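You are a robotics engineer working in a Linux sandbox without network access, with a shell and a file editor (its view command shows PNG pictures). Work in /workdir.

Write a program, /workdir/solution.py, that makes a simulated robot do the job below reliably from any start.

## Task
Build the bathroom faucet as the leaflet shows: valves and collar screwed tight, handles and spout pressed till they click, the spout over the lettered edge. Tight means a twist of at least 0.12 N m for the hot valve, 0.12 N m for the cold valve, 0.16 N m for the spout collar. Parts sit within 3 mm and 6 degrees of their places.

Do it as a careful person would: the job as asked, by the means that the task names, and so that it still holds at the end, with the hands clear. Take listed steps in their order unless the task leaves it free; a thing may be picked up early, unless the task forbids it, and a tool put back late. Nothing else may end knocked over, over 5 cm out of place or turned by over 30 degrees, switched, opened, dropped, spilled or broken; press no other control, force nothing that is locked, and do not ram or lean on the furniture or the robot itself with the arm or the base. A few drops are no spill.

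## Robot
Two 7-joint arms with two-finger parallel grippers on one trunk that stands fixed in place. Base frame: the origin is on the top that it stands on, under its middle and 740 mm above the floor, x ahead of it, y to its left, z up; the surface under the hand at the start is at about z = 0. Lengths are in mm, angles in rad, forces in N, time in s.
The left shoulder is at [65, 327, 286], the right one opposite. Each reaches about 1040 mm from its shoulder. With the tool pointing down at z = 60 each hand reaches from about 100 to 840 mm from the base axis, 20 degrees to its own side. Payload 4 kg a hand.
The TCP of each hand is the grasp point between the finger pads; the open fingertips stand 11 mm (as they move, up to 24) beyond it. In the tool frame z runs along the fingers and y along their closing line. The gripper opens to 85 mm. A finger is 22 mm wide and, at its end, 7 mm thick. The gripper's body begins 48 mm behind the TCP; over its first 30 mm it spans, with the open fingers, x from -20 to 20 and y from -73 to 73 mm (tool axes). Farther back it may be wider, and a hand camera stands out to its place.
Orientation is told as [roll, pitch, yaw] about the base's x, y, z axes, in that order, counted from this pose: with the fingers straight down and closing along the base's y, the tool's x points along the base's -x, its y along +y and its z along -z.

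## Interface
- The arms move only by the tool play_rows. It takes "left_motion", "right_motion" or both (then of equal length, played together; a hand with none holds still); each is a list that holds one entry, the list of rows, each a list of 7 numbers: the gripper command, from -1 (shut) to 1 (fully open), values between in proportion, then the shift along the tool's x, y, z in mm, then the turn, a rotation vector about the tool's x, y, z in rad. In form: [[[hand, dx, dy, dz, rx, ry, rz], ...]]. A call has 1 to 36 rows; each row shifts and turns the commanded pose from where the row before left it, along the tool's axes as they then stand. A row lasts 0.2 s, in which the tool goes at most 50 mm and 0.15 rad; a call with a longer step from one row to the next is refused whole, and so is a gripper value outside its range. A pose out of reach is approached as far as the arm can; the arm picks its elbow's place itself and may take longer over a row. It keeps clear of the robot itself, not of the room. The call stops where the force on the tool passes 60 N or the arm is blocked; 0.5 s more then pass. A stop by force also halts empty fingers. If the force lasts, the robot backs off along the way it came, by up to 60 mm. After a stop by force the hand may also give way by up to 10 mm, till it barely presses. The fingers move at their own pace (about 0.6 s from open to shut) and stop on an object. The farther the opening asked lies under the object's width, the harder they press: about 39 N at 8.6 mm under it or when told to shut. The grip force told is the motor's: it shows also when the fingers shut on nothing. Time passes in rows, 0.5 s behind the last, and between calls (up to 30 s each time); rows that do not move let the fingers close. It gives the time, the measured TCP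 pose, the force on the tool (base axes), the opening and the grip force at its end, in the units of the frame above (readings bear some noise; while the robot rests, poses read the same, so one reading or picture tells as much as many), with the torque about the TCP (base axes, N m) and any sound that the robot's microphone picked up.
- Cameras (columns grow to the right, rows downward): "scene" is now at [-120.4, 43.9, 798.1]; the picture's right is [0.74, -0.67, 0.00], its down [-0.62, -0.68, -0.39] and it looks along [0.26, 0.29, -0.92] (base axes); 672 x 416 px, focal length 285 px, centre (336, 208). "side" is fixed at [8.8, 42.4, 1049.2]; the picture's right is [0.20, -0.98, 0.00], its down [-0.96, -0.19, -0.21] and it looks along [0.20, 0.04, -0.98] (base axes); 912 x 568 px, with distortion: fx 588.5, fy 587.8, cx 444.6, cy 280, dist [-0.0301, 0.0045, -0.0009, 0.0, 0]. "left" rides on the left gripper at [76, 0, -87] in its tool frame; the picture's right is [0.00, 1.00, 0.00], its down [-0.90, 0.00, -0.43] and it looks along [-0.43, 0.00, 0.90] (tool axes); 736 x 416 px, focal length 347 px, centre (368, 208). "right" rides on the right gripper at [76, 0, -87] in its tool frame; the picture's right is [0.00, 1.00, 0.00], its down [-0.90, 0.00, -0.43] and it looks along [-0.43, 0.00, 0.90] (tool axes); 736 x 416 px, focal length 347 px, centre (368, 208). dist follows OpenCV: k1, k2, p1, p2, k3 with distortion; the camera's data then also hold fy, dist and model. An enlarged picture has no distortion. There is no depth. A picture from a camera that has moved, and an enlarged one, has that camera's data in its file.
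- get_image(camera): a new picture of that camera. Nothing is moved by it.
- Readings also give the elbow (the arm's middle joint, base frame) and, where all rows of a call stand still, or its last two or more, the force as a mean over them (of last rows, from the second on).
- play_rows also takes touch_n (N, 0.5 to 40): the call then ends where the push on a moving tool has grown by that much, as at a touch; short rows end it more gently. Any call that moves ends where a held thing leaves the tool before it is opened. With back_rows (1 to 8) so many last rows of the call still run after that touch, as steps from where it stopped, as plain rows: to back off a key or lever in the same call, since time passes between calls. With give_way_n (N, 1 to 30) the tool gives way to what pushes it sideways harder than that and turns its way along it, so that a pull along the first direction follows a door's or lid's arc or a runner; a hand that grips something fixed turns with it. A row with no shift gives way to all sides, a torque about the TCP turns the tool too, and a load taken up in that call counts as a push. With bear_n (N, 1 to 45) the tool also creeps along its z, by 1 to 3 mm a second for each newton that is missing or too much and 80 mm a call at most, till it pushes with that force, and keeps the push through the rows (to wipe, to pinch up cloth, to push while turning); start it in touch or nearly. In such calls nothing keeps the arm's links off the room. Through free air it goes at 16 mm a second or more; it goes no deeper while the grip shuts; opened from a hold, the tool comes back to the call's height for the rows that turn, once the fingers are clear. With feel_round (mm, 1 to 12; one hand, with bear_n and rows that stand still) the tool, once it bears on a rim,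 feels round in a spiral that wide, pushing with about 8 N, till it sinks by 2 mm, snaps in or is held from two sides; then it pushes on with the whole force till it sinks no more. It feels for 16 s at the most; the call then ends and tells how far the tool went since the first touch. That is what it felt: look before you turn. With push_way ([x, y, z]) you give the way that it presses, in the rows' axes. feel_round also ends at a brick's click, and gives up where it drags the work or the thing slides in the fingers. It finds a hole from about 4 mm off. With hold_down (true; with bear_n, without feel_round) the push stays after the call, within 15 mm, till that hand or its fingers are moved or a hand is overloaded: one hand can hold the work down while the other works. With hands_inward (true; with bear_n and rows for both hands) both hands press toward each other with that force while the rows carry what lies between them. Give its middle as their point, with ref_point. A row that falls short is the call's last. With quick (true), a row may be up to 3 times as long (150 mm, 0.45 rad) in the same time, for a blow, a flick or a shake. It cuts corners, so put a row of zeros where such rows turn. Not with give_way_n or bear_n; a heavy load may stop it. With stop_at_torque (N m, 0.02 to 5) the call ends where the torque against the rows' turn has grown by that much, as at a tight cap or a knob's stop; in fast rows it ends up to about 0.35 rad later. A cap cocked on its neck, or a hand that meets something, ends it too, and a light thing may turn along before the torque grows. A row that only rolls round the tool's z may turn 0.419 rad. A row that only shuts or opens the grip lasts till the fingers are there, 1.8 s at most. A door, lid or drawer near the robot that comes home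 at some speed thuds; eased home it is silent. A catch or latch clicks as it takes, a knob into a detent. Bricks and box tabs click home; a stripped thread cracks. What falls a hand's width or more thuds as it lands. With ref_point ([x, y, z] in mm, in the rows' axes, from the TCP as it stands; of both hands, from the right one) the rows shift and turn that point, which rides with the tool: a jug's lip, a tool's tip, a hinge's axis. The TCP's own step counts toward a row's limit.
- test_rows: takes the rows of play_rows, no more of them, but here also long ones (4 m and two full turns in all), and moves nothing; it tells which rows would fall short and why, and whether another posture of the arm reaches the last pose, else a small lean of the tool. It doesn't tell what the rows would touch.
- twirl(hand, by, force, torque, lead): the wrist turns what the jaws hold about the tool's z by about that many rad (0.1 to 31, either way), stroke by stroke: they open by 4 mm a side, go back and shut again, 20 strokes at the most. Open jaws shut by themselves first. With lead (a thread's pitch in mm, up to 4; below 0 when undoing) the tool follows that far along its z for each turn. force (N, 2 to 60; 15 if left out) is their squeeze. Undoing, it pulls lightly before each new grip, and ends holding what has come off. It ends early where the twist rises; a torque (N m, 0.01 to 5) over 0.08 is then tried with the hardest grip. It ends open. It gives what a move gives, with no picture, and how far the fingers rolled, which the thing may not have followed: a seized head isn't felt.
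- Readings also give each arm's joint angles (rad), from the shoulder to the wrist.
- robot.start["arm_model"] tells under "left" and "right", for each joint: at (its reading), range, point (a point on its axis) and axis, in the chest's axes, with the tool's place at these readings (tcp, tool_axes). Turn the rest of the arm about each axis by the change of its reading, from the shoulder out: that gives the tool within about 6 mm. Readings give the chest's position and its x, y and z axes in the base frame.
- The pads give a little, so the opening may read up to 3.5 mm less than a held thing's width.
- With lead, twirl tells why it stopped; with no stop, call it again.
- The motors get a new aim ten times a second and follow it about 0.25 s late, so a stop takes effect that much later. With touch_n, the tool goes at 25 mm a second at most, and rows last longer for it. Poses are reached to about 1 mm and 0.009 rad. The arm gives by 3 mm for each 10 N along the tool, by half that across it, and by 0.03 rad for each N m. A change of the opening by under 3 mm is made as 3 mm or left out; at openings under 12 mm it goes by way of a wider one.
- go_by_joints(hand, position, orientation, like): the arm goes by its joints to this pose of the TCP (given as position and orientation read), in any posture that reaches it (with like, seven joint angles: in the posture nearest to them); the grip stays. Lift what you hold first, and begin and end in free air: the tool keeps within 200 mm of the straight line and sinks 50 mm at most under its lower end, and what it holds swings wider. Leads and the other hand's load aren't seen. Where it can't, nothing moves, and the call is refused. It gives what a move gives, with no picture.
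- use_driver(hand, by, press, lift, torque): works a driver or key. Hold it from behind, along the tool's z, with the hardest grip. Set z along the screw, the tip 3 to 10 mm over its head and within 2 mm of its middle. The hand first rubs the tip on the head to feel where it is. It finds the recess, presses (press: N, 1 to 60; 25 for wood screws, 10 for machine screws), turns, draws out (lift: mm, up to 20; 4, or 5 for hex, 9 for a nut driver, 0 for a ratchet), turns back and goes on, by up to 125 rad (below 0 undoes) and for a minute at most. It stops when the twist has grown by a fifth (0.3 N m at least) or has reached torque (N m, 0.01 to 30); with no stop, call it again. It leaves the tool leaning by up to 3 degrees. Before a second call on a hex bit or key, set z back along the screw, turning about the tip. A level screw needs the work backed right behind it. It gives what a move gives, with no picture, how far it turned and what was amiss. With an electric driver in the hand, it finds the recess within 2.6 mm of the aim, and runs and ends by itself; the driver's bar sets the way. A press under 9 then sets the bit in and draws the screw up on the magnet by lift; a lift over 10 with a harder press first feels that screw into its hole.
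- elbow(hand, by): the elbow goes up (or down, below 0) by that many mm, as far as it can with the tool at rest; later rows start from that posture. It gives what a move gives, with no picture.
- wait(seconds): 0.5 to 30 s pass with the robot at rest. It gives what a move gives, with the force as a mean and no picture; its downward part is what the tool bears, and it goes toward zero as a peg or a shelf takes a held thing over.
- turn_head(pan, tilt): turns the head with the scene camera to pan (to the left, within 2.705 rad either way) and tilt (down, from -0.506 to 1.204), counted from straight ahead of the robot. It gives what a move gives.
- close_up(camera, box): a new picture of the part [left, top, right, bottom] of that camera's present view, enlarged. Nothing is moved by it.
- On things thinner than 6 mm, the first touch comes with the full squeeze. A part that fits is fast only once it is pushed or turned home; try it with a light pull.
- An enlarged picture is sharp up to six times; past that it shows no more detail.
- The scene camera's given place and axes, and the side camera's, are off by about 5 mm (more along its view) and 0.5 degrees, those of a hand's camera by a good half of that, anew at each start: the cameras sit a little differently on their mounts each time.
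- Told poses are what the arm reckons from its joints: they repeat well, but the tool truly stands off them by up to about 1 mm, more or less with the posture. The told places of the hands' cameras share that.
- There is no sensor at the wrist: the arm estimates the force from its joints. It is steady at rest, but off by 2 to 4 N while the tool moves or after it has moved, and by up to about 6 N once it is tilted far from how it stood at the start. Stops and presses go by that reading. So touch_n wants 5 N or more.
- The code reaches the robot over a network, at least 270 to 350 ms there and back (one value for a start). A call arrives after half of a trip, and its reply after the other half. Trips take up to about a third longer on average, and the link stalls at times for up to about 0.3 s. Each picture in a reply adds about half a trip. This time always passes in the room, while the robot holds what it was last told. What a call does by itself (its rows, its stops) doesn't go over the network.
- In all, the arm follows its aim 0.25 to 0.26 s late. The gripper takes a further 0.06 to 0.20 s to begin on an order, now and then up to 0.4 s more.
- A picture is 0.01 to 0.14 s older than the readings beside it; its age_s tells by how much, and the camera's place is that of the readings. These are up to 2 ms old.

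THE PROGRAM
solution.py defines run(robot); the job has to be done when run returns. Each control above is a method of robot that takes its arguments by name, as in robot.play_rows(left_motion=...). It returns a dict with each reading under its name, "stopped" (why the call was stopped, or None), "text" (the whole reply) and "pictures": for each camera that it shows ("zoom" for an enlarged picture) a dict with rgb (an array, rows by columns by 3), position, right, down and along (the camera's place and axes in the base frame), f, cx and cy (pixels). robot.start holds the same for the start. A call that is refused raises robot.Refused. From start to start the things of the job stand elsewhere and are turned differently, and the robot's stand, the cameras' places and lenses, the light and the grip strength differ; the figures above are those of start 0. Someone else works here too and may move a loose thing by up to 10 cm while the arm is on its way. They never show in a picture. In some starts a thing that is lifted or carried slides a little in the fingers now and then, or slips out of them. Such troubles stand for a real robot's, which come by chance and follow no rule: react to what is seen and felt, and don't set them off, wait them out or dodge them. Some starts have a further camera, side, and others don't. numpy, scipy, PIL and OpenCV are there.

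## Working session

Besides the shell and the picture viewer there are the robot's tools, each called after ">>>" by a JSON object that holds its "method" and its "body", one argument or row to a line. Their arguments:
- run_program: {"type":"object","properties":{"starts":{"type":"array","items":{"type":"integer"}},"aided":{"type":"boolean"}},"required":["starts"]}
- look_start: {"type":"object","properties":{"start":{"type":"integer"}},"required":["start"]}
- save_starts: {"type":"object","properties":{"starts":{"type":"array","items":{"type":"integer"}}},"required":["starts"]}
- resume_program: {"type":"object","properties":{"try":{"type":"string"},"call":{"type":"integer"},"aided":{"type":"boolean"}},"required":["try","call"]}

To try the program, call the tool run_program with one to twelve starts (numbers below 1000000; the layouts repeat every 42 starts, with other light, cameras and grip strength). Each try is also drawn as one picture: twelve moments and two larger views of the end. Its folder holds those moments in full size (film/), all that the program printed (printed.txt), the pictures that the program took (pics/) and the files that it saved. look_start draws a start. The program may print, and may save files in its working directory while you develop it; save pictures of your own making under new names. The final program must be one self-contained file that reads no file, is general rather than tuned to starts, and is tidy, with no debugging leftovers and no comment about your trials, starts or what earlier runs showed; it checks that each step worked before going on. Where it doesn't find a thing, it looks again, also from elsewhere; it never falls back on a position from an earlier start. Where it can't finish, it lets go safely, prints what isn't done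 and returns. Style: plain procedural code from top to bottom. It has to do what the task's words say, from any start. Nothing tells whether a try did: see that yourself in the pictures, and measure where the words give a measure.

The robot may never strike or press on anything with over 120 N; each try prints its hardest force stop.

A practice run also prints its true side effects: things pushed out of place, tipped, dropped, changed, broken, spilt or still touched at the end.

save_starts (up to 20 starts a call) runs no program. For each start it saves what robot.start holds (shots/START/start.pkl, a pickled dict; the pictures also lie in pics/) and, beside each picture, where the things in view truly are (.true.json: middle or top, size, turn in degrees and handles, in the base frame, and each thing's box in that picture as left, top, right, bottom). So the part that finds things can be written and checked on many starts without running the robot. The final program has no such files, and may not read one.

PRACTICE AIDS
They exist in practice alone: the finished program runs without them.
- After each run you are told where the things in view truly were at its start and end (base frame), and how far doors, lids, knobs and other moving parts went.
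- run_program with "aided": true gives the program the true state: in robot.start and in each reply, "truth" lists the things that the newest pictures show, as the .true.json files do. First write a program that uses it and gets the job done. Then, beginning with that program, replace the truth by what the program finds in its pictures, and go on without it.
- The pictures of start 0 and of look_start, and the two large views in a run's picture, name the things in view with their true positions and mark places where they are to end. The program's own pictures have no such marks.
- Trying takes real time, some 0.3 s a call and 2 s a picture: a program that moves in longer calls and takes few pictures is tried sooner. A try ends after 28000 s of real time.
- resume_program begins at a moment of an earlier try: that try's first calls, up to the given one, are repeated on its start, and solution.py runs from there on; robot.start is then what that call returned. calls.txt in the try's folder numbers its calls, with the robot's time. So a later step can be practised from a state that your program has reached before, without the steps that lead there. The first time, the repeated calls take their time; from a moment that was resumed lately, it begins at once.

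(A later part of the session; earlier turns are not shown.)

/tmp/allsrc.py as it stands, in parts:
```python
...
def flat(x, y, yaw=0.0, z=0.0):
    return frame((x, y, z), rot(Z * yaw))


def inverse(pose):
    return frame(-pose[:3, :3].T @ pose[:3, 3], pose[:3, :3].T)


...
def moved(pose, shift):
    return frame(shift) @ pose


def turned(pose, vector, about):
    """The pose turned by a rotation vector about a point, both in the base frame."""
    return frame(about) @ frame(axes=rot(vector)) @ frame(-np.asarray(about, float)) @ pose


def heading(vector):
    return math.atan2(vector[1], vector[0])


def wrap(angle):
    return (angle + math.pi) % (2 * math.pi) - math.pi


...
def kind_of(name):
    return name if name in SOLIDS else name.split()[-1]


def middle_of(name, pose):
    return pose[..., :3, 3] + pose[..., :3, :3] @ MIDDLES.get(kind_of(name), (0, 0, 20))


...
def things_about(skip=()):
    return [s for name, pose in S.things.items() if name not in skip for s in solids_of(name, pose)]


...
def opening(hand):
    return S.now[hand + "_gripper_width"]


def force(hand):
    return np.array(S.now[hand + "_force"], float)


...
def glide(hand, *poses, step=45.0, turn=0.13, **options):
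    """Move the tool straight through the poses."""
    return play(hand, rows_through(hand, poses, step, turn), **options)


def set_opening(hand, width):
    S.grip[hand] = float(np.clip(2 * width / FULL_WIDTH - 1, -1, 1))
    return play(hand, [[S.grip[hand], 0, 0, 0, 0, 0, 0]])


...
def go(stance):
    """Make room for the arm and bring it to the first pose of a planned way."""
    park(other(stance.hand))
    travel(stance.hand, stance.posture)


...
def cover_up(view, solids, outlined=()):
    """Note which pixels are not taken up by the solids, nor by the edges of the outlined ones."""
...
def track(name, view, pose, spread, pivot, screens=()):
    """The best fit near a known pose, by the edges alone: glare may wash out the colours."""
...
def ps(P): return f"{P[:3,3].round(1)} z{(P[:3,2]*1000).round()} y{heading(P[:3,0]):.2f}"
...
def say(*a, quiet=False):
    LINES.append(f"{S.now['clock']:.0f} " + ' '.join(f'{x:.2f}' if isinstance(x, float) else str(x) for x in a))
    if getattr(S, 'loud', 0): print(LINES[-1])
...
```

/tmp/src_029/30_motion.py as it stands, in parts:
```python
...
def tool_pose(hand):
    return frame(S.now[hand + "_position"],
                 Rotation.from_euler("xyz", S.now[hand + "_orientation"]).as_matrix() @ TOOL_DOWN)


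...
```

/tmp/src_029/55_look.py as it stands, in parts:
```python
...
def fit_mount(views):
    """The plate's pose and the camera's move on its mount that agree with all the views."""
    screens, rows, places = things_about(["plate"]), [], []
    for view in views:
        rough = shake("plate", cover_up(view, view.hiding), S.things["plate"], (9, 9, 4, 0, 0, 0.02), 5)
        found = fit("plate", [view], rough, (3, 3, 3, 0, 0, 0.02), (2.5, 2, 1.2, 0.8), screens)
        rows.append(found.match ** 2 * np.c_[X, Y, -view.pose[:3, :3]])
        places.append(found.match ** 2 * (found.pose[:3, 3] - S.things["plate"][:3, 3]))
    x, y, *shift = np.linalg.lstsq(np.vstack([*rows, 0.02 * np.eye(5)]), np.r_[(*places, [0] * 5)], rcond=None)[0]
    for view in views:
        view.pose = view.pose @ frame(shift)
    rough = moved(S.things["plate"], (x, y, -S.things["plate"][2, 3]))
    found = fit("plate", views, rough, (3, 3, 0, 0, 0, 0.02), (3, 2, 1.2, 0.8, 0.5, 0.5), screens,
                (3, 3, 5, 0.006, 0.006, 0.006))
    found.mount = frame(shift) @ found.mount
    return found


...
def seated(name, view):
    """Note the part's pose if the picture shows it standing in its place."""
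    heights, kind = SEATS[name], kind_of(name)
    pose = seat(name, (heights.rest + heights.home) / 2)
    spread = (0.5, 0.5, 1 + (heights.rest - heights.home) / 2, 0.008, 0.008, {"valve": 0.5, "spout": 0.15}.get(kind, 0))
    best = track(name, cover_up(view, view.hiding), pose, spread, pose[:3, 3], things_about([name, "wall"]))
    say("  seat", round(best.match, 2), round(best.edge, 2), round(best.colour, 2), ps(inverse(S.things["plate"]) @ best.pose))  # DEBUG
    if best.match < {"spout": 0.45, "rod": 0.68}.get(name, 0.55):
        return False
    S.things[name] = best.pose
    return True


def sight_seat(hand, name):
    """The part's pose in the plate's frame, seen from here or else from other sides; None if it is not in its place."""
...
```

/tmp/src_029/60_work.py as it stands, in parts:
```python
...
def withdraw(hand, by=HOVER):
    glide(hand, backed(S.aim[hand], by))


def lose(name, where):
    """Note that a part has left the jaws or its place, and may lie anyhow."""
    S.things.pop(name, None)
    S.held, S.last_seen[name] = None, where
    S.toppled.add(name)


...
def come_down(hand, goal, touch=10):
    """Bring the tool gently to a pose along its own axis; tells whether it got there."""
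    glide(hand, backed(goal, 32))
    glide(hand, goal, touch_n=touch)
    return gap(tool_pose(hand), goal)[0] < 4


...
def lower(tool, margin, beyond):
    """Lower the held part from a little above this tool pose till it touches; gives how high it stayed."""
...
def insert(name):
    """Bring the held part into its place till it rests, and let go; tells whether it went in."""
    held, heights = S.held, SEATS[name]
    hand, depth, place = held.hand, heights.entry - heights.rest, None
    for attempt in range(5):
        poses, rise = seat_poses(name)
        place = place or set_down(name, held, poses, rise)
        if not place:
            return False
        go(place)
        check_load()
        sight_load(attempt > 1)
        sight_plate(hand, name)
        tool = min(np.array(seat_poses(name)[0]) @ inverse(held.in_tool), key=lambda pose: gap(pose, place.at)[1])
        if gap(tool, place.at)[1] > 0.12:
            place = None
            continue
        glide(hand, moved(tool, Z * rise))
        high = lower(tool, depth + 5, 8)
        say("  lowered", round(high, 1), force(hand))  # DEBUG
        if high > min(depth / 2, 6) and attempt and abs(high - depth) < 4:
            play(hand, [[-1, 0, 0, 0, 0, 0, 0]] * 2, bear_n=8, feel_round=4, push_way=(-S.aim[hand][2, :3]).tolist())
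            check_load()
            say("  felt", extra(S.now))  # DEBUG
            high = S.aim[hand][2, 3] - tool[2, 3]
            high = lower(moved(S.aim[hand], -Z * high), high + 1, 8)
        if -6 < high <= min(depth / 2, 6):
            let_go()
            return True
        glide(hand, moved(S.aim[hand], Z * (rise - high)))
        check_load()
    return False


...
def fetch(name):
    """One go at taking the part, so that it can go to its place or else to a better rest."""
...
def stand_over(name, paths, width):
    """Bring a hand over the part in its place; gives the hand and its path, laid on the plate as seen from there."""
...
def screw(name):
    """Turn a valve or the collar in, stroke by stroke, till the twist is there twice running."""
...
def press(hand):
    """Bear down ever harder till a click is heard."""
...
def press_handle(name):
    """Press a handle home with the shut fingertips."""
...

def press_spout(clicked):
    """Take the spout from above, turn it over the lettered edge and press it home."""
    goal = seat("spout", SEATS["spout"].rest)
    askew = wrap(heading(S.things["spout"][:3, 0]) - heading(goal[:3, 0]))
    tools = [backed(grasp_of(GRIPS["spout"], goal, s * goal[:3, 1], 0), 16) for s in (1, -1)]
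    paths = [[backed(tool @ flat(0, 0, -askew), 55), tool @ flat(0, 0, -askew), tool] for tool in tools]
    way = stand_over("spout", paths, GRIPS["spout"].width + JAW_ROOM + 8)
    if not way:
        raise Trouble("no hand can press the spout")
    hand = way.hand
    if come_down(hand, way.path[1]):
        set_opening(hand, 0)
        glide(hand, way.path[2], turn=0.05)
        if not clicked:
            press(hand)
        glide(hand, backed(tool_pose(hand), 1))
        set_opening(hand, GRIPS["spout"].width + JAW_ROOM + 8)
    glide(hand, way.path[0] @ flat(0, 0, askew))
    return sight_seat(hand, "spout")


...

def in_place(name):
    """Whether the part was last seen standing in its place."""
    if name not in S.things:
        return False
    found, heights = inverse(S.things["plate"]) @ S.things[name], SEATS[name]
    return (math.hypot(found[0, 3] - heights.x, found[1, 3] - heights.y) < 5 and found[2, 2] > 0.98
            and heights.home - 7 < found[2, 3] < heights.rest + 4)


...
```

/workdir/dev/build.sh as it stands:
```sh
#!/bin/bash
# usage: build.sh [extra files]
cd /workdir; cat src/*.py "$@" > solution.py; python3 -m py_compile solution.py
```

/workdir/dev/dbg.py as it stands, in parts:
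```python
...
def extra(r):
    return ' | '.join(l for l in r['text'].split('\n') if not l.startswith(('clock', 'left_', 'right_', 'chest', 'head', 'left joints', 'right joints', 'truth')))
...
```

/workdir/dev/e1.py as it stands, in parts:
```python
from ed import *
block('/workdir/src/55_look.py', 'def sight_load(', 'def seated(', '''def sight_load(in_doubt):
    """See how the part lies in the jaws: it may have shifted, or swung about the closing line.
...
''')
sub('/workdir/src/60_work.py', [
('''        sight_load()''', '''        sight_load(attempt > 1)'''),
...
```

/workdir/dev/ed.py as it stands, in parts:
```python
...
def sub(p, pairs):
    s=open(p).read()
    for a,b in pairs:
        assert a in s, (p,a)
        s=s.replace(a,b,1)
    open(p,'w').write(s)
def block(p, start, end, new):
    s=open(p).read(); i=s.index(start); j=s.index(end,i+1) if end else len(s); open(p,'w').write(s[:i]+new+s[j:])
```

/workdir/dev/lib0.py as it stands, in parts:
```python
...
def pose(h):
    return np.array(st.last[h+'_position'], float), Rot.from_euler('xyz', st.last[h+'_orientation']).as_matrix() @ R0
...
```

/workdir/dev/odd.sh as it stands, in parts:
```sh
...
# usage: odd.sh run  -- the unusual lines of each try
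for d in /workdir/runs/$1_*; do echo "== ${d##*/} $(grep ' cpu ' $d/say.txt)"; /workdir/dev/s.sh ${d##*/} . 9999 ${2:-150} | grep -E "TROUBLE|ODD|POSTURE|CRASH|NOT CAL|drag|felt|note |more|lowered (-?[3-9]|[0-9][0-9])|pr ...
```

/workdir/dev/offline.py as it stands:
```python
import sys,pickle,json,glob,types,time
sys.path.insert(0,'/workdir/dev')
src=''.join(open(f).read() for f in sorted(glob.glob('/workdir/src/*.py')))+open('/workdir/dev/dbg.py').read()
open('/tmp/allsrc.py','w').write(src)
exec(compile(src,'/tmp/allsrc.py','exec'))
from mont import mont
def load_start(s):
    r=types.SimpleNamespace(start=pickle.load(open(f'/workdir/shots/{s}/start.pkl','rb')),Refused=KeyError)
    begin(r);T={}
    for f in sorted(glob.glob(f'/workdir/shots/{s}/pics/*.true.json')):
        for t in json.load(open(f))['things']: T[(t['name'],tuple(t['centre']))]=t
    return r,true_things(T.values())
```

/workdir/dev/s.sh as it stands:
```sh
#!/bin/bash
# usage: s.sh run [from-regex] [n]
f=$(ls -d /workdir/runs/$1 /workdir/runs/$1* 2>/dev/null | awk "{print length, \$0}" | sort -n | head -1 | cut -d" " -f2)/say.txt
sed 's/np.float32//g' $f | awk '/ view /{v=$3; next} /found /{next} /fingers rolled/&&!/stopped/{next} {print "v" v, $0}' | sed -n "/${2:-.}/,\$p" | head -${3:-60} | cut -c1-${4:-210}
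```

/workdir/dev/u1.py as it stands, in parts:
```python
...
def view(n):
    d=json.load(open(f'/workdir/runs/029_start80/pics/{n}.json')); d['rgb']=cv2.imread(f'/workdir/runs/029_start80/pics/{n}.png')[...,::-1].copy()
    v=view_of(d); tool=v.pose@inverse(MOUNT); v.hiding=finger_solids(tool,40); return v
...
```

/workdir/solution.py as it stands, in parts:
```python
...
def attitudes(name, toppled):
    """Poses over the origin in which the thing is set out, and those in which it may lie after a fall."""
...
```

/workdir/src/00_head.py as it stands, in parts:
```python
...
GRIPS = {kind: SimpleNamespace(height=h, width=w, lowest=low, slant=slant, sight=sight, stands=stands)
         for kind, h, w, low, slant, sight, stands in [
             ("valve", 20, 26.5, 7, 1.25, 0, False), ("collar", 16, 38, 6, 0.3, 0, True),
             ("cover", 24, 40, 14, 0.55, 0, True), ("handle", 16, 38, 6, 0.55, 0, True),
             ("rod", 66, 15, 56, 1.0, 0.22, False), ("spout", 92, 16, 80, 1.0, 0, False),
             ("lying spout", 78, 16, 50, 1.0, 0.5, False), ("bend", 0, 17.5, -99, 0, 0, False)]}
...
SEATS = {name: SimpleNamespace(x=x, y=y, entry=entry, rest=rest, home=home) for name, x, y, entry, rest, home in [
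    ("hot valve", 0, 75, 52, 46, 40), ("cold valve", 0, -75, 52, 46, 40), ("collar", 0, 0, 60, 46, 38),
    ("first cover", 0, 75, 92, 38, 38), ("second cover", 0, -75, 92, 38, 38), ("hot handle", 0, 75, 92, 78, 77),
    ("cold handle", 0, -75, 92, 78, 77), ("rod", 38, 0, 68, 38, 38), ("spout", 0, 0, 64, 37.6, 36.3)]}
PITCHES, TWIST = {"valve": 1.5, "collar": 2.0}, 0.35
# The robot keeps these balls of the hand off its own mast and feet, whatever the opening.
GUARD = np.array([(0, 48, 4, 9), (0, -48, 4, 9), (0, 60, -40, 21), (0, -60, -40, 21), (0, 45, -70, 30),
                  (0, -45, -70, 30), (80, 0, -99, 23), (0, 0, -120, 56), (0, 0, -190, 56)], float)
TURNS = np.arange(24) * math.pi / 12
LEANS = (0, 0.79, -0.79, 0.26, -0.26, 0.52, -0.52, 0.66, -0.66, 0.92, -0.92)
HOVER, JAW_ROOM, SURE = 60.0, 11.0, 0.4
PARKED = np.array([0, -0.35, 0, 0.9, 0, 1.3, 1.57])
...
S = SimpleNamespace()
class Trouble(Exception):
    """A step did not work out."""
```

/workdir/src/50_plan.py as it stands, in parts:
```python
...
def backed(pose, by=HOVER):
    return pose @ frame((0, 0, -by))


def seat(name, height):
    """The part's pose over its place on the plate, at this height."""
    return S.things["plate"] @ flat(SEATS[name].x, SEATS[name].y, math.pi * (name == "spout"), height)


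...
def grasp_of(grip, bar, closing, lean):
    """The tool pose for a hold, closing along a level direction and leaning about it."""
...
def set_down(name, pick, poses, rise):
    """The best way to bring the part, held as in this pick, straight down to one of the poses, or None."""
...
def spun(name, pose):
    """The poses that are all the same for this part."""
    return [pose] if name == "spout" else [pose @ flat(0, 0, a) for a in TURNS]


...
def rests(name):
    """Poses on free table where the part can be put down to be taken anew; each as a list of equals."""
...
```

```bash
cd /workdir/dev; python3 - <<'EOF'
import sys; sys.path.insert(0,'/workdir/dev')
from ed import *
sub('/workdir/src/00_head.py',[('TURNS = np.arange(24) * math.pi / 12\n','TURNS = np.arange(24) * math.pi / 12\nSWIVELS = (0, 0.4, -0.4, 0.8, -0.8)\n')])
sub('/workdir/src/50_plan.py',[('''    """The poses that are all the same for this part."""
    return [pose] if name == "spout" else [pose @ flat(0, 0, a) for a in TURNS]
''','''    """The poses that serve as well for this part; a spout taken off the table may go in askew, to be turned later."""
    turns = TURNS if name != "spout" else SWIVELS if name in S.toppled else [0]
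    return [pose @ flat(0, 0, a) for a in turns]
''')])
sub('/workdir/src/55_look.py',[('''    best = track(name, cover_up(view, view.hiding), pose, spread, pose[:3, 3], things_about([name, "wall"]))
''','''    cover_up(view, view.hiding)
    best = max((track(name, view, each, spread, pose[:3, 3], things_about([name, "wall"]))
                for each in (spun(name, pose) if name == "spout" else [pose])), key=lambda found: found.match)
''')])
sub('/workdir/src/60_work.py',[('''    glide(hand, way.path[0] @ flat(0, 0, askew))
''','''    withdraw(hand, 55)
''')])
EOF
cat > exp_i.py <<'EOF'

_install_plain = install
def install(name):
    if name != 'spout': return _install_plain(name)
    while not S.held: fetch('spout')
    held = S.held; place = None
    for poses in rests('spout'):
        lying = poses[0]
        if lying[2, 1] > 0: continue
        foot = lying[:3, 3]
        tipped = moved(turned(lying, np.cross(lying[:3, 2], Z) * 0.62, foot), 6 * Z)
        place = set_down('spout', held, [tipped], 40)
        if place: break
    go(place); glide(held.hand, place.at); set_opening(held.hand, 60); withdraw(held.hand)
    lose('spout', middle_of('spout', lying)); say('TIPPED', ps(lying))
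    _install_plain(name)
    say('INSTALLED', ps(inverse(S.things['plate']) @ S.things['spout']))
    keep = S.things['spout']; S.things['spout'] = seat('spout', 36.3) @ flat(0, 0, 0.0)
    goal = seat('spout', 37.6)
    tools = [backed(grasp_of(GRIPS['spout'], goal, s * goal[:3, 1], 0), 16) for s in (1, -1)]
    way = stand_over('spout', [[backed(t, 55), t, t @ flat(0, 0, .4)] for t in tools], 35)
    come_down(way.hand, way.path[1]); set_opening(way.hand, 0); glide(way.hand, way.path[2], turn=.05)
    say('SWIVEL', S.now[way.hand + '_ft_torque'], force(way.hand), opening(way.hand))
    set_opening(way.hand, 35); withdraw(way.hand, 55)
    say('SWIVELLED', ps(sight_seat(way.hand, 'spout')))
    say('BACK', ps(press_spout(True)))
EOF
for r in 027_start64 028_start66 027_start59; do echo $r; ./s.sh $r . 9999 90 | grep -B3 -m1 -E "^v[0-9]+ [0-9]+ spout "; done
```

```text
027_start64
v68 1019   seat 0.88 0.39 1.00 [37.8 -1.1 36.5] z[  -6.   22. 1000.] y0.00
v69 1022     track rod [0.9  0.82 0.89 0.94 0.7  0.91] 0.9 [-0.01 -0.15 -0.19] [-0.  0. -0
v69 1022   seat 0.9 0.48 1.00 [38.  -0.2 37.8] z[   1.    0. 1000.] y-0.00
v69 1022 spout [268.6 -11.3   4.6] z[   0.    0. 1000.] y3.00 ('right', 0, True)
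028_start66
v91 1264   seat 0.82 0.48 1.00 [38.2 -0.  37.8] z[   1.   -1. 1000.] y0.00
v92 1267     track rod [0.86 0.76 0.8  0.81 0.75 0.82] 0.86 [-0.   -0.08 -0.11] [0. 0. 0.]
v92 1267   seat 0.86 0.46 1.00 [38.  -0.1 37.9] z[   0.   -2. 1000.] y0.00
v92 1267 spout [315.3  39.8   5.3] z[   0.    0. 1000.] y2.64 ('right', 0, True)
027_start59
v67 995   seat 0.76 0.43 1.00 [37.9 -0.3 37.9] z[  -0.   -1. 1000.] y-0.00
v68 998     track rod [0.88 0.82 0.73 0.82 0.87 0.85] 0.88 [-0.2  -0.33 -0.1 ] [ 0. -0. -0
v68 998   seat 0.88 0.46 1.00 [37.8 -0.3 37.9] z[  -0.   -1. 1000.] y-0.00
v68 998 spout [285.9 -33.    5.5] z[   0.    0. 1000.] y-2.97 ('right', 0, True)
```

```bash
cd /workdir/dev; python3 - <<'EOF'
from offline import *
r,T=load_start(0); S.things=T
p=[p for p in attitudes('spout',True) if abs(p[2,2])<.2 and p[2,1]<0][0]
t=turned(p,np.cross(p[:3,2],Z)*.62,p[:3,3]); print(ps(p),ps(t),t[2,:3])
EOF
python3 resume.py 027_start64:69:spout 028_start66:92:spout 027_start59:68:spout; ./build.sh dev/dbg.py /tmp/resume_state.py dev/exp_i.py; tail -5 ../solution.py
```

```text
[  0.  -92.   10.5] z[   0. 1000.    0.] y0.00 [  0.  -92.   10.5] z[  0. 814. 581.] y0.00 [ 0.   -0.81  0.58]
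027_start64 call 364
028_start66 call 471
027_start59 call 351
    come_down(way.hand, way.path[1]); set_opening(way.hand, 0); glide(way.hand, way.path[2], turn=.05)
    say('SWIVEL', S.now[way.hand + '_ft_torque'], force(way.hand), opening(way.hand))
    set_opening(way.hand, 35); withdraw(way.hand, 55)
    say('SWIVELLED', ps(sight_seat(way.hand, 'spout')))
    say('BACK', ps(press_spout(True)))
```

>>> {"method": "resume_program", "body": {
  "try": "027_start64",
  "call": 364
}}

```text
start 64: the program ran to its end; ended at 1240 s after 101 calls; force stops 0; side effects: none; picture: runs/030_start64/film.png
truly, at the start (base frame, mm): valve cover middle [293.0, 441.0, 19.0], turned -44.0 degrees; valve cover middle [347.0, 551.0, 19.0], turned -65.0 degrees; plug rod middle [260.0, -87.0, 41.0], turned -98.0 degrees; hot valve middle [350.0, 190.0, 12.0], turned 18.0 degrees; hot faucet handle middle [135.0, 26.0, 13.0], turned -102.0 degrees; cold valve middle [283.0, 159.0, 12.0], turned -178.0 degrees; cold faucet handle middle [368.0, 28.0, 13.0], turned 102.0 degrees; spout collar middle [297.0, 295.0, 13.0], turned -54.0 degrees; faucet spout middle [235.0, -8.0, 80.0], turned -98.0 degrees; spout block middle [266.0, -47.0, 17.0], turned -98.0 degrees; leaflet middle [537.0, 236.0, 133.0], turned -86.0 degrees
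truly, at the end (base frame, mm): valve cover middle [202.0, 305.0, 57.0], turned -29.0 degrees; valve cover middle [202.0, 155.0, 57.0], turned -125.0 degrees; plug rod middle [240.0, 230.0, 74.0], turned -68.0 degrees; hot valve middle [202.0, 305.0, 66.0], turned -149.0 degrees; hot faucet handle middle [202.0, 305.0, 90.0], turned 123.0 degrees; cold valve middle [202.0, 155.0, 66.0], turned -135.0 degrees; cold faucet handle middle [202.0, 155.0, 90.0], turned 132.0 degrees; spout collar middle [202.0, 230.0, 52.0], turned -54.0 degrees; faucet spout middle [168.0, 231.0, 111.0], turned -92.0 degrees
The faucet is built.
```

>>> {"method": "resume_program", "body": {
  "try": "028_start66",
  "call": 471
}}

```text
start 66: the program ran to its end; ended at 1621 s after 152 calls; force stops 0; side effects: none; picture: runs/031_start66/film.png
truly, at the start (base frame, mm): valve cover middle [293.0, 265.0, 19.0], turned 161.0 degrees; valve cover middle [244.0, 524.0, 19.0], turned -132.0 degrees; plug rod middle [283.0, -27.0, 41.0], turned -118.0 degrees; hot valve middle [315.0, 345.0, 12.0], turned -106.0 degrees; hot faucet handle middle [113.0, 195.0, 13.0], turned -121.0 degrees; cold valve middle [389.0, 246.0, 12.0], turned -62.0 degrees; cold faucet handle middle [132.0, -127.0, 13.0], turned 15.0 degrees; spout collar middle [358.0, 459.0, 13.0], turned -69.0 degrees; faucet spout middle [287.0, 56.0, 80.0], turned -118.0 degrees; spout block middle [302.0, 8.0, 17.0], turned -118.0 degrees; leaflet middle [554.0, 241.0, 133.0], turned -91.0 degrees; valve block middle [162.0, 415.0, 10.0], turned -90.0 degrees
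truly, at the end (base frame, mm): valve cover middle [203.0, 255.0, 57.0], turned 161.0 degrees; valve cover middle [211.0, 675.0, 20.0], turned -14.0 degrees; plug rod middle [240.0, 180.0, 74.0], turned -94.0 degrees; hot valve middle [202.0, 255.0, 66.0], turned -135.0 degrees; hot faucet handle middle [202.0, 255.0, 90.0], turned -136.0 degrees; cold valve middle [202.0, 105.0, 66.0], turned 108.0 degrees; cold faucet handle middle [132.0, -127.0, 13.0], turned 15.0 degrees; spout collar middle [202.0, 180.0, 52.0], turned -113.0 degrees; faucet spout middle [167.0, 180.0, 112.0], turned -91.0 degrees
The faucet is built.
```

>>> {"method": "resume_program", "body": {
  "try": "027_start59",
  "call": 351
}}

```text
start 59: the program ran to its end; ended at 1188 s after 87 calls; force stops 0; side effects: none; picture: runs/032_start59/film.png
truly, at the start (base frame, mm): valve cover middle [121.0, 204.0, 19.0], turned 9.0 degrees; valve cover middle [375.0, 194.0, 19.0], turned -161.0 degrees; plug rod middle [298.0, -113.0, 41.0], turned -84.0 degrees; hot valve middle [106.0, 20.0, 12.0], turned 92.0 degrees; hot faucet handle middle [112.0, -166.0, 13.0], turned -47.0 degrees; cold valve middle [364.0, 398.0, 12.0], turned 50.0 degrees; cold faucet handle middle [401.0, -132.0, 13.0], turned 6.0 degrees; spout collar middle [358.0, 262.0, 13.0], turned 113.0 degrees; faucet spout middle [254.0, -42.0, 80.0], turned -84.0 degrees; leaflet middle [548.0, 195.0, 133.0], turned -87.0 degrees; spout block middle [294.0, -73.0, 17.0], turned -84.0 degrees; valve block middle [212.0, 365.0, 10.0], turned -90.0 degrees
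truly, at the end (base frame, mm): valve cover middle [252.0, 205.0, 57.0], turned -6.0 degrees; valve cover middle [252.0, 55.0, 57.0], turned -162.0 degrees; plug rod middle [290.0, 130.0, 74.0], turned -68.0 degrees; hot valve middle [252.0, 205.0, 66.0], turned -131.0 degrees; hot faucet handle middle [252.0, 205.0, 90.0], turned 13.0 degrees; cold valve middle [252.0, 55.0, 66.0], turned -59.0 degrees; cold faucet handle middle [252.0, 55.0, 90.0], turned 36.0 degrees; spout collar middle [252.0, 130.0, 52.0], turned 127.0 degrees; faucet spout middle [218.0, 130.0, 111.0], turned -90.0 degrees
The faucet is built.
```

```bash
cd /workdir/dev; for r in 030_start64 031_start66 032_start59; do echo "=== $r"; ./s.sh $r . 9999 190 | grep -v "track \|  plate " | head -60; done
```

```text
=== 030_start64
v 1022 survey [] [-367.88 -696.98  473.9   690.96]
v 1022 spout [268.6 -11.3   4.6] z[   0.    0. 1000.] y3.00 ('right', 0, True)
v1 1029   seen [267.8 -12.3   5.3] z[   0.    0. 1000.] y3.00 off [1.53 0.  ]
v1 1054 TIPPED [401.2  -6.1  10.5] z[ 131. -991.    0.] y-3.01
v2 1057 spout [400.5  -1.6   9.7] z[  63. -998.    0.] y-3.08 ('right', 0, False)
v4 1068   seen [400.5  -1.3  12.9] z[  62. -997.  -48.] y-3.08 off [0.4 0. ]
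v4 1093 spout [ 459.  -176.5   10.3] z[-501.  866.    1.] y0.52 ('left', 0.66, True)
v6 1113   seen [ 459.2 -176.7   10.3] z[-501.  865.    0.] y0.52 off [0.28 0.  ]
v8 1148   lowered -0.30 [ 0.6 -2.3 -2.6]
v9 1150   seat 0.58 0.33 0.42 [-0.3 -0.  37. ] z[ -14.   10. 1000.] y2.84
v10 1181     press 14 [ 2.1 -2.1 13.5] [202.2, 229.9, 160.0] 
v10 1183     press 24 [ 2.8 -3.3 23. ] [205.3, 230.4, 158.8] heard: snap
v11 1187   seat 0.77 0.70 0.86 [ 0.3  0.2 35.8] z[  -7.   -0. 1000.] y3.11
v11 1187 INSTALLED [ 0.3  0.2 35.8] z[  -7.   -0. 1000.] y3.11
v12 1204 SWIVEL [0.94, -0.07, 0.67] [ 2.6 -7.2  1.2] 18.50
v12 1206 ODD play_rows {} right hand out of reach, approached as far as the arm can: row 1 (row 1: the arm can't take that pose from this posture; short by 0.0 mm and 0.07 rad)
v13 1207   seat 0.63 0.63 0.86 [ 0.2 -0.1 37. ] z[  -1.    3. 1000.] y3.14
v13 1207 SWIVELLED [ 0.2 -0.1 37. ] z[  -1.    3. 1000.] y3.14
v15 1227   seat 0.77 0.74 0.86 [-0.   0.3 35.5] z[   0.   -0. 1000.] y3.11
v15 1227 BACK [-0.   0.3 35.5] z[   0.   -0. 1000.] y3.11
v16 1234   seat 0.93 0.51 1.00 [38.   0.2 38. ] z[   1.    3. 1000.] y-0.00
v16 1240 cpu 36.67
=== 031_start66
v 1263 survey [] [-371.68 -706.92  481.07  695.2 ]
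v 1263 spout [315.3  39.8   5.3] z[   0.    0. 1000.] y2.64 ('right', 0, True)
v1 1268   seen [315.4  39.5   5. ] z[   0.    0. 1000.] y2.65 off [0.47 0.  ]
v1 1300 TIPPED [ 501.2 -109.4   10.5] z[-991.  131.    0.] y1.44
v2 1305 spout [ 492.7 -131.     9.9] z[-941.  339.    0.] y1.22 ('left', 0.66, True)
v4 1329   seen [ 493.7 -130.8   10.3] z[-941.  339.    0.] y1.22 off [0.98 0.  ]
v6 1359   lowered -0.90 [ 4.2  2.  -1.5]
v7 1361   seat 0.52 0.30 0.00 [ 0.  -0.3 36.5] z[  -4.    4. 1000.] y2.38
v9 1396   seat 0.71 0.56 0.93 [-0.1 -0.  35.5] z[   1.    3. 1000.] y2.36
v11 1421   seat 0.7 0.57 0.92 [-0.2  0.3 36.1] z[   3.    1. 1000.] y2.36
v13 1445   seat 0.74 0.58 0.94 [ 0.1  0.  35.5] z[   0.    2. 1000.] y2.36
v15 1469   seat 0.7 0.56 0.90 [-0.2 -0.3 36.6] z[  -1.   -4. 1000.] y2.36
v17 1494   seat 0.73 0.58 0.96 [-0.   0.  35.4] z[   1.    3. 1000.] y2.36
v19 1528   seat 0.7 0.64 0.42 [-0.1  0.1 37.8] z[   4.   20. 1000.] y2.36
v21 1552   seat 0.71 0.72 0.81 [-1.  -0.2 33.8] z[  -7.    2. 1000.] y-3.11
v21 1552 INSTALLED [-1.  -0.2 33.8] z[  -7.    2. 1000.] y-3.11
v22 1578 SWIVEL [-0.2, 0.11, -0.23] [0.5 0.3 1.1] 16.10
v23 1581   seat 0.48 0.46 0.86 [ 0.1  0.9 36.8] z[  -1.   -1. 1000.] y2.77
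v23 1581 SWIVELLED [ 0.1  0.9 36.8] z[  -1.   -1. 1000.] y2.77
v25 1601   seat 0.51 0.59 0.81 [-0.3 -0.3 36.2] z[ -12.    4. 1000.] y3.13
v25 1601 BACK [-0.3 -0.3 36.2] z[ -12.    4. 1000.] y3.13
v26 1615   seat 0.88 0.48 1.00 [37.9 -1.1 36.1] z[  -7.   -1. 1000.] y-0.00
v26 1621 cpu 64.80
=== 032_start59
v 998 survey [] [-368.53 -702.62  474.41  693.8 ]
v 998 spout [285.9 -33.    5.5] z[   0.    0. 1000.] y-2.97 ('right', 0, True)
v1 1005   seen [285.9 -39.3   5.1] z[   0.    0. 1000.] y-3.04 off [6.31 0.07]
v1 1034 TIPPED [ 524.7 -125.    10.5] z[-991.  131.    0.] y1.44
v2 1041 spout [ 519.2 -136.7    7.2] z[-934.  356.   -8.] y1.21 ('left', 0.66, True)
v4 1065   seen [ 519.5 -136.1   10.8] z[-934.  358.    0.] y1.20 off [0.85 0.  ]
v6 1095   lowered -0.80 [1.4 0.  1.8]
v7 1098   seat 0.72 0.52 0.21 [ 0.1 -0.6 37.3] z[ -24.   12. 1000.] y2.33
v8 1128     press 14 [ 0.4 -1.1 13.7] [251.6, 130.5, 159.5] 
v8 1131     press 24 [ 1.8 -1.5 24.3] [254.3, 129.7, 158.5] heard: snap
v9 1135   seat 0.68 0.70 0.86 [-0.7 -0.2 35.5] z[  -2.   -1. 1000.] y-3.13
v9 1135 INSTALLED [-0.7 -0.2 35.5] z[  -2.   -1. 1000.] y-3.13
v10 1152 SWIVEL [0.94, -0.05, 0.65] [ 3.1 -8.1  1.4] 18.40
v10 1154 ODD play_rows {} right hand out of reach, approached as far as the arm can: row 1 (row 1: the arm can't take that pose from this posture; short by 0.0 mm and 0.07 rad)
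v11 1155   seat 0.61 0.58 0.89 [-0.6  0.7 33. ] z[   2.   -7. 1000.] y3.10
v11 1155 SWIVELLED [-0.6  0.7 33. ] z[   2.   -7. 1000.] y3.10
v13 1174   seat 0.72 0.74 0.83 [-1.1 -0.4 35. ] z[  18.   -2. 1000.] y-3.13
v13 1174 BACK [-1.1 -0.4 35. ] z[  18.   -2. 1000.] y-3.13
v14 1181   seat 0.93 0.53 1.00 [37.9 -0.4 38.5] z[  -1.   -2. 1000.] y-0.00
v14 1187 cpu 27.63
```

```bash
cd /workdir/runs; python3 - <<'EOF'
import cv2,numpy as np
a=cv2.imread('028_start66/film.png'); b=cv2.imread('031_start66/film.png')
cv2.imwrite('/workdir/view/c66.png',np.vstack([np.hstack([a[600:,:640],b[600:,:640]]),b[:600]]))
EOF
```

```text
(no output)
```

View /workdir/view/c66.png

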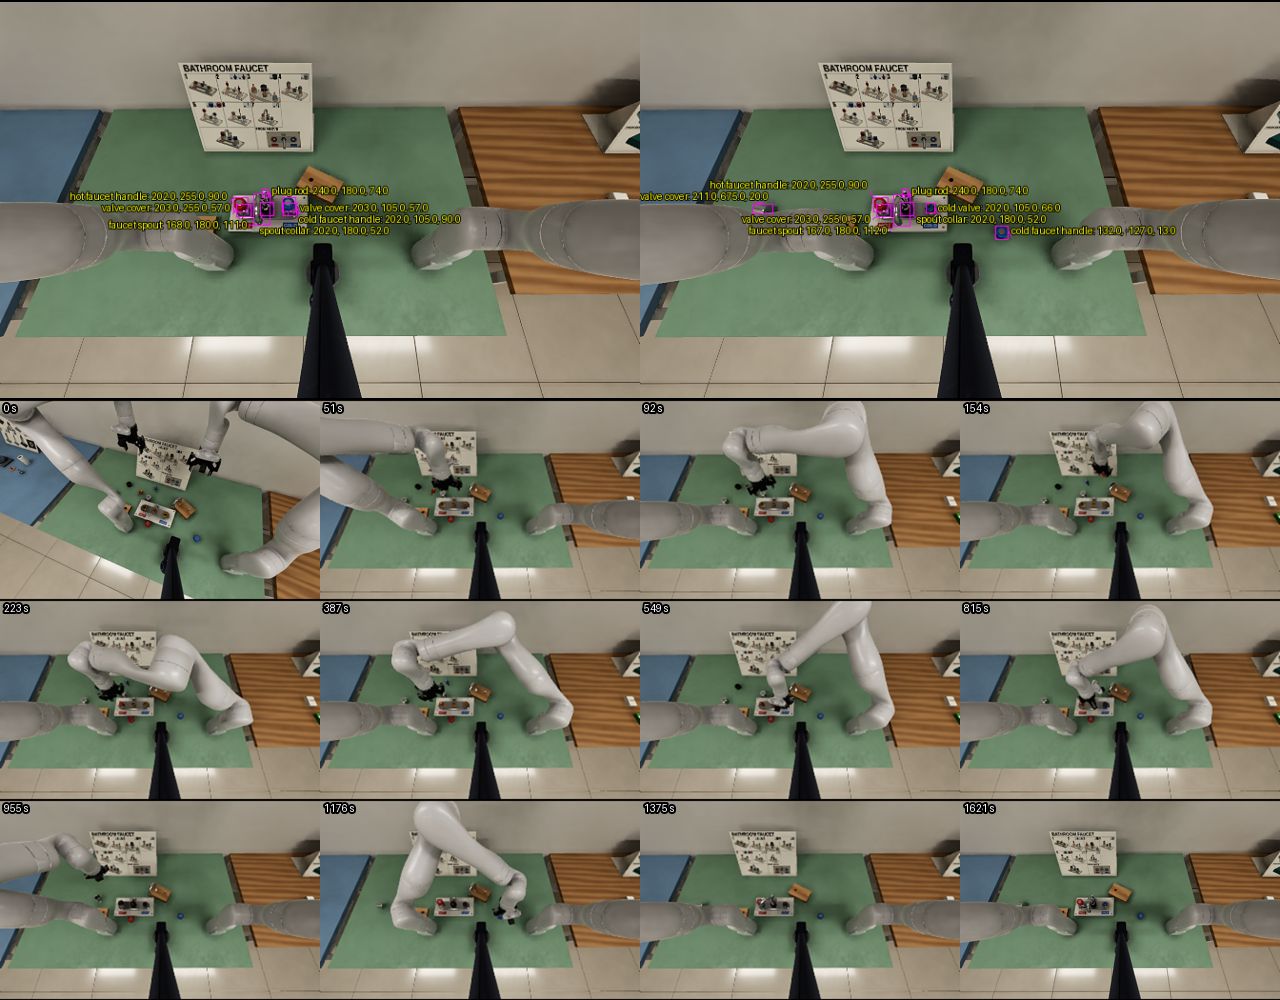

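```bash
cd /workdir/dev; grep -n "clicks" ../src/*.py dbg.py; sed -n '/^def press(/,/^def clear_hands/p' ../src/60_work.py | grep -n DEBUG; for d in ../runs/02[678]_*; do echo -n "${d##*/}:$(awk '/^[0-9]+ spout /{s=""} /press /{s=$3} END{print s}' $d/say.txt) "; done
```

```text
../src/30_motion.py:9:    S.clicks += len(re.findall("heard:.*(?:snap|click)", reply["text"]))
../src/30_motion.py:133:    S.robot, S.now, S.held, S.clicks, S.chance = robot, robot.start, None, 0, 0
../src/60_work.py:246:    before, still = S.clicks, [[-1, 0, 0, 0, 0, 0, 0]] * 8
../src/60_work.py:248:        if S.clicks == before:
../src/60_work.py:252:        if S.clicks == before:
../src/60_work.py:293:def fasten(name, clicks):
../src/60_work.py:294:    """Finish a part that rests in its place; tells whether it is done.  `clicks` had been heard before it came."""
../src/60_work.py:298:    if kind == "handle" and S.clicks == clicks:
../src/60_work.py:301:        found = press_spout(S.clicks > clicks)
../src/60_work.py:306:    return in_place(name) and (kind in ("cover", "rod") or S.clicks > clicks)
../src/60_work.py:320:    clicks, last = S.clicks, "it is not fast"
../src/60_work.py:327:                clicks = S.clicks
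../src/60_work.py:329:            if in_place(name) and fasten(name, clicks):
7:            say("    press", push, force(hand), S.now[hand + "_position"], extra(S.now))  # DEBUG
11:            say("    more", force(hand), S.now[hand + "_position"], extra(S.now))  # DEBUG
90:            say("TROUBLE", name, trouble)  # DEBUG
026_start1:24 026_start10:24 026_start16:14 026_start3:14 026_start35:24 026_start4:14 026_start41:24 026_start7:24 027_start48:34 027_start50:24 027_start55:24 027_start56:24 027_start57:34 027_start59:24 027_start61:14 027_start62:24 027_start64:24 027_start65:24 028_start66:24 028_start67:24 028_start68:34 028_start69:24 028_start70:24 028_start71:14 028_start73:34 028_start74:24 028_start76:14 028_start78:24 
```

```bash
cd /workdir/dev; python3 - <<'EOF'
import sys; sys.path.insert(0,'/workdir/dev')
from ed import *
sub('/workdir/src/30_motion.py',[('''    S.clicks += len(re.findall("heard:.*(?:snap|click)", reply["text"]))
''','''    S.clicked |= bool(re.search("heard:.*(?:snap|click)", reply["text"]))
'''),('S.robot, S.now, S.held, S.clicks, S.chance = robot, robot.start, None, 0, 0','S.robot, S.now, S.held, S.clicked, S.chance = robot, robot.start, None, False, 0')])
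W='/workdir/src/60_work.py'
sub(W,[('''    """Bring the held part into its place till it rests, and let go; tells whether it went in."""
    held, heights = S.held, SEATS[name]
''','''    """Bring the held part into its place till it rests, and let go; tells whether it went in.

    The spout is let go just short of its catch, as it no longer turns once it has clicked."""
    held, heights, beyond = S.held, SEATS[name], -3 if name == "spout" else 8
'''),('lower(tool, depth + 5, 8)','lower(tool, depth + 5, beyond)'),('high + 1, 8)','high + 1, beyond)'),
('    before, still = S.clicks, [[-1, 0, 0, 0, 0, 0, 0]] * 8\n','    still = [[-1, 0, 0, 0, 0, 0, 0]] * 8\n'),
('if S.clicks == before:','if not S.clicked:'),('if S.clicks == before:','if not S.clicked:'),
('    clicks, last = S.clicks, "it is not fast"\n','    S.clicked, last = False, "it is not fast"\n'),
('                clicks = S.clicks\n','                S.clicked = False\n'),('fasten(name, clicks):\n                return','fasten(name):\n                return')])
block(W,'def press_spout(','def in_place(','''def spout_askew():
    """By how much the spout was last seen to be turned away from the lettered edge."""
    return wrap(heading(S.things["spout"][:3, 0]) - heading(-S.things["plate"][:3, 0]))


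def press_spout():
    """Turn the spout over the lettered edge and press it home; if it has clicked in askew, pull it up first."""
    goal, askew, width = seat("spout", SEATS["spout"].rest), spout_askew(), GRIPS["spout"].width + JAW_ROOM + 8
    tools = [backed(grasp_of(GRIPS["spout"], goal, s * goal[:3, 1], 0), 16) for s in (1, -1)]
    paths = [[backed(tool @ flat(0, 0, -askew), 55), tool @ flat(0, 0, -askew), tool] for tool in tools]
    way = stand_over("spout", paths, width)
    if not way:
        raise Trouble("no hand can press the spout")
    hand, (_, grasp, square) = way.hand, way.path
    if come_down(hand, grasp):
        set_opening(hand, 0)
        if S.clicked:
            glide(hand, backed(grasp, 15), backed(square, 15), step=2, turn=0.05)
            say("    pulled", force(hand), S.now[hand + "_ft_torque"], extra(S.now))  # DEBUG
            S.clicked = False
        glide(hand, square, step=2, turn=0.05)
        say("    turned", round(askew, 3), force(hand), S.now[hand + "_ft_torque"], extra(S.now))  # DEBUG
        press(hand)
        glide(hand, backed(tool_pose(hand), 1))
        set_opening(hand, width)
    withdraw(hand, 55)
    sight_seat(hand, "spout")


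def fasten(name):
    """Finish a part that rests in its place; tells whether it is done."""
    kind = kind_of(name)
    if kind in PITCHES:
        return screw(name)
    if kind == "spout":
        if not S.clicked or abs(spout_askew()) > ASKEW:
            press_spout()
        return in_place(name) and S.clicked and abs(spout_askew()) <= ASKEW
    if kind == "handle" and not S.clicked:
        press_handle(name)
    if kind == "rod":
        sight_seat(None, name)
    return in_place(name) and (S.clicked or kind != "handle")


''')
sub('/workdir/src/00_head.py',[('PITCHES, TWIST = {"valve": 1.5, "collar": 2.0}, 0.35\n','PITCHES, TWIST, ASKEW = {"valve": 1.5, "collar": 2.0}, 0.35, 0.06\n')])
EOF
cat > exp_i.py <<'EOF'

_install_plain = install
def install(name):
    if name != 'spout': return _install_plain(name)
    while not S.held: fetch('spout')
    held = S.held; place = None
    for poses in rests('spout'):
        lying = poses[0]
        if lying[2, 1] > 0: continue
        foot = lying[:3, 3]
        tipped = moved(turned(lying, np.cross(lying[:3, 2], Z) * 0.62, foot), 6 * Z)
        place = set_down('spout', held, [tipped], 40)
        if place: break
    go(place); glide(held.hand, place.at); set_opening(held.hand, 60); withdraw(held.hand)
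    lose('spout', middle_of('spout', lying)); say('TIPPED', ps(lying))
    _install_plain(name)
    say('INSTALLED', ps(inverse(S.things['plate']) @ S.things['spout']))
    if S.things['plate'][1, 3] > 200: return
    # click it in askew on purpose, then let the program mend that
    goal = seat('spout', 37.6)
    tools = [backed(grasp_of(GRIPS['spout'], goal, s * goal[:3, 1], 0), 16) for s in (1, -1)]
    way = stand_over('spout', [[backed(t, 55), t, t @ flat(0, 0, .4)] for t in tools], 35); h = way.hand
    come_down(h, way.path[1]); set_opening(h, 0); glide(h, backed(way.path[1], 15), step=2); say('PULL', force(h), extra(S.now))
    glide(h, backed(way.path[2], 15), way.path[2], step=2, turn=.05); S.clicked = False; press(h)
    glide(h, backed(tool_pose(h), 1)); set_opening(h, 35); withdraw(h, 55)
    say('ASKEW', S.clicked, ps(sight_seat(h, 'spout')))
    say('MENDED', fasten('spout'), ps(inverse(S.things['plate']) @ S.things['spout']))
EOF
./build.sh dev/dbg.py /tmp/resume_state.py dev/exp_i.py
```

```text
(no output)
```

>>> {"method": "resume_program", "body": {
  "try": "028_start66",
  "call": 471
}}

```text
start 66: the program ran to its end; ended at 1474 s after 94 calls; force stops 0; side effects: none; picture: runs/033_start66/film.png
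truly, at the start (base frame, mm): valve cover middle [293.0, 265.0, 19.0], turned 161.0 degrees; valve cover middle [244.0, 524.0, 19.0], turned -132.0 degrees; plug rod middle [283.0, -27.0, 41.0], turned -118.0 degrees; hot valve middle [315.0, 345.0, 12.0], turned -106.0 degrees; hot faucet handle middle [113.0, 195.0, 13.0], turned -121.0 degrees; cold valve middle [389.0, 246.0, 12.0], turned -62.0 degrees; cold faucet handle middle [132.0, -127.0, 13.0], turned 15.0 degrees; spout collar middle [358.0, 459.0, 13.0], turned -69.0 degrees; faucet spout middle [287.0, 56.0, 80.0], turned -118.0 degrees; spout block middle [302.0, 8.0, 17.0], turned -118.0 degrees; leaflet middle [554.0, 241.0, 133.0], turned -91.0 degrees; valve block middle [162.0, 415.0, 10.0], turned -90.0 degrees
truly, at the end (base frame, mm): valve cover middle [203.0, 255.0, 57.0], turned 161.0 degrees; valve cover middle [211.0, 675.0, 20.0], turned -14.0 degrees; plug rod middle [240.0, 180.0, 74.0], turned -94.0 degrees; hot faucet handle middle [202.0, 255.0, 90.0], turned -136.0 degrees; cold valve middle [202.0, 105.0, 66.0], turned 108.0 degrees; cold faucet handle middle [132.0, -127.0, 13.0], turned 15.0 degrees; spout collar middle [202.0, 180.0, 52.0], turned -113.0 degrees; faucet spout middle [168.0, 179.0, 111.0], turned -88.0 degrees
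The faucet is built.
```

>>> {"method": "resume_program", "body": {
  "try": "027_start59",
  "call": 351
}}

```text
start 59: the program ran to its end; ended at 1241 s after 114 calls; force stops 0; side effects: none; picture: runs/034_start59/film.png
truly, at the start (base frame, mm): valve cover middle [121.0, 204.0, 19.0], turned 9.0 degrees; valve cover middle [375.0, 194.0, 19.0], turned -161.0 degrees; plug rod middle [298.0, -113.0, 41.0], turned -84.0 degrees; hot valve middle [106.0, 20.0, 12.0], turned 92.0 degrees; hot faucet handle middle [112.0, -166.0, 13.0], turned -47.0 degrees; cold valve middle [364.0, 398.0, 12.0], turned 50.0 degrees; cold faucet handle middle [401.0, -132.0, 13.0], turned 6.0 degrees; spout collar middle [358.0, 262.0, 13.0], turned 113.0 degrees; faucet spout middle [254.0, -42.0, 80.0], turned -84.0 degrees; leaflet middle [548.0, 195.0, 133.0], turned -87.0 degrees; spout block middle [294.0, -73.0, 17.0], turned -84.0 degrees; valve block middle [212.0, 365.0, 10.0], turned -90.0 degrees
truly, at the end (base frame, mm): valve cover middle [252.0, 205.0, 57.0], turned -6.0 degrees; valve cover middle [252.0, 55.0, 57.0], turned -162.0 degrees; plug rod middle [290.0, 130.0, 74.0], turned -68.0 degrees; hot faucet handle middle [252.0, 205.0, 90.0], turned 13.0 degrees; cold faucet handle middle [252.0, 55.0, 90.0], turned 36.0 degrees; spout collar middle [252.0, 130.0, 52.0], turned 127.0 degrees; faucet spout middle [218.0, 130.0, 111.0], turned -89.0 degrees
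The faucet is built.
```

>>> {"method": "resume_program", "body": {
  "try": "027_start64",
  "call": 364
}}

```text
start 64: the program ran to its end; ended at 1200 s after 82 calls; force stops 0; side effects: none; picture: runs/035_start64/film.png
truly, at the start (base frame, mm): valve cover middle [293.0, 441.0, 19.0], turned -44.0 degrees; valve cover middle [347.0, 551.0, 19.0], turned -65.0 degrees; plug rod middle [260.0, -87.0, 41.0], turned -98.0 degrees; hot valve middle [350.0, 190.0, 12.0], turned 18.0 degrees; hot faucet handle middle [135.0, 26.0, 13.0], turned -102.0 degrees; cold valve middle [283.0, 159.0, 12.0], turned -178.0 degrees; cold faucet handle middle [368.0, 28.0, 13.0], turned 102.0 degrees; spout collar middle [297.0, 295.0, 13.0], turned -54.0 degrees; faucet spout middle [235.0, -8.0, 80.0], turned -98.0 degrees; spout block middle [266.0, -47.0, 17.0], turned -98.0 degrees; leaflet middle [537.0, 236.0, 133.0], turned -86.0 degrees
truly, at the end (base frame, mm): valve cover middle [202.0, 305.0, 57.0], turned -29.0 degrees; valve cover middle [202.0, 155.0, 57.0], turned -125.0 degrees; plug rod middle [240.0, 230.0, 74.0], turned -68.0 degrees; hot faucet handle middle [202.0, 305.0, 90.0], turned 123.0 degrees; cold faucet handle middle [202.0, 155.0, 90.0], turned 132.0 degrees; spout collar middle [202.0, 230.0, 52.0], turned -54.0 degrees; faucet spout middle [168.0, 228.0, 111.0], turned -87.0 degrees
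The faucet is built.
```

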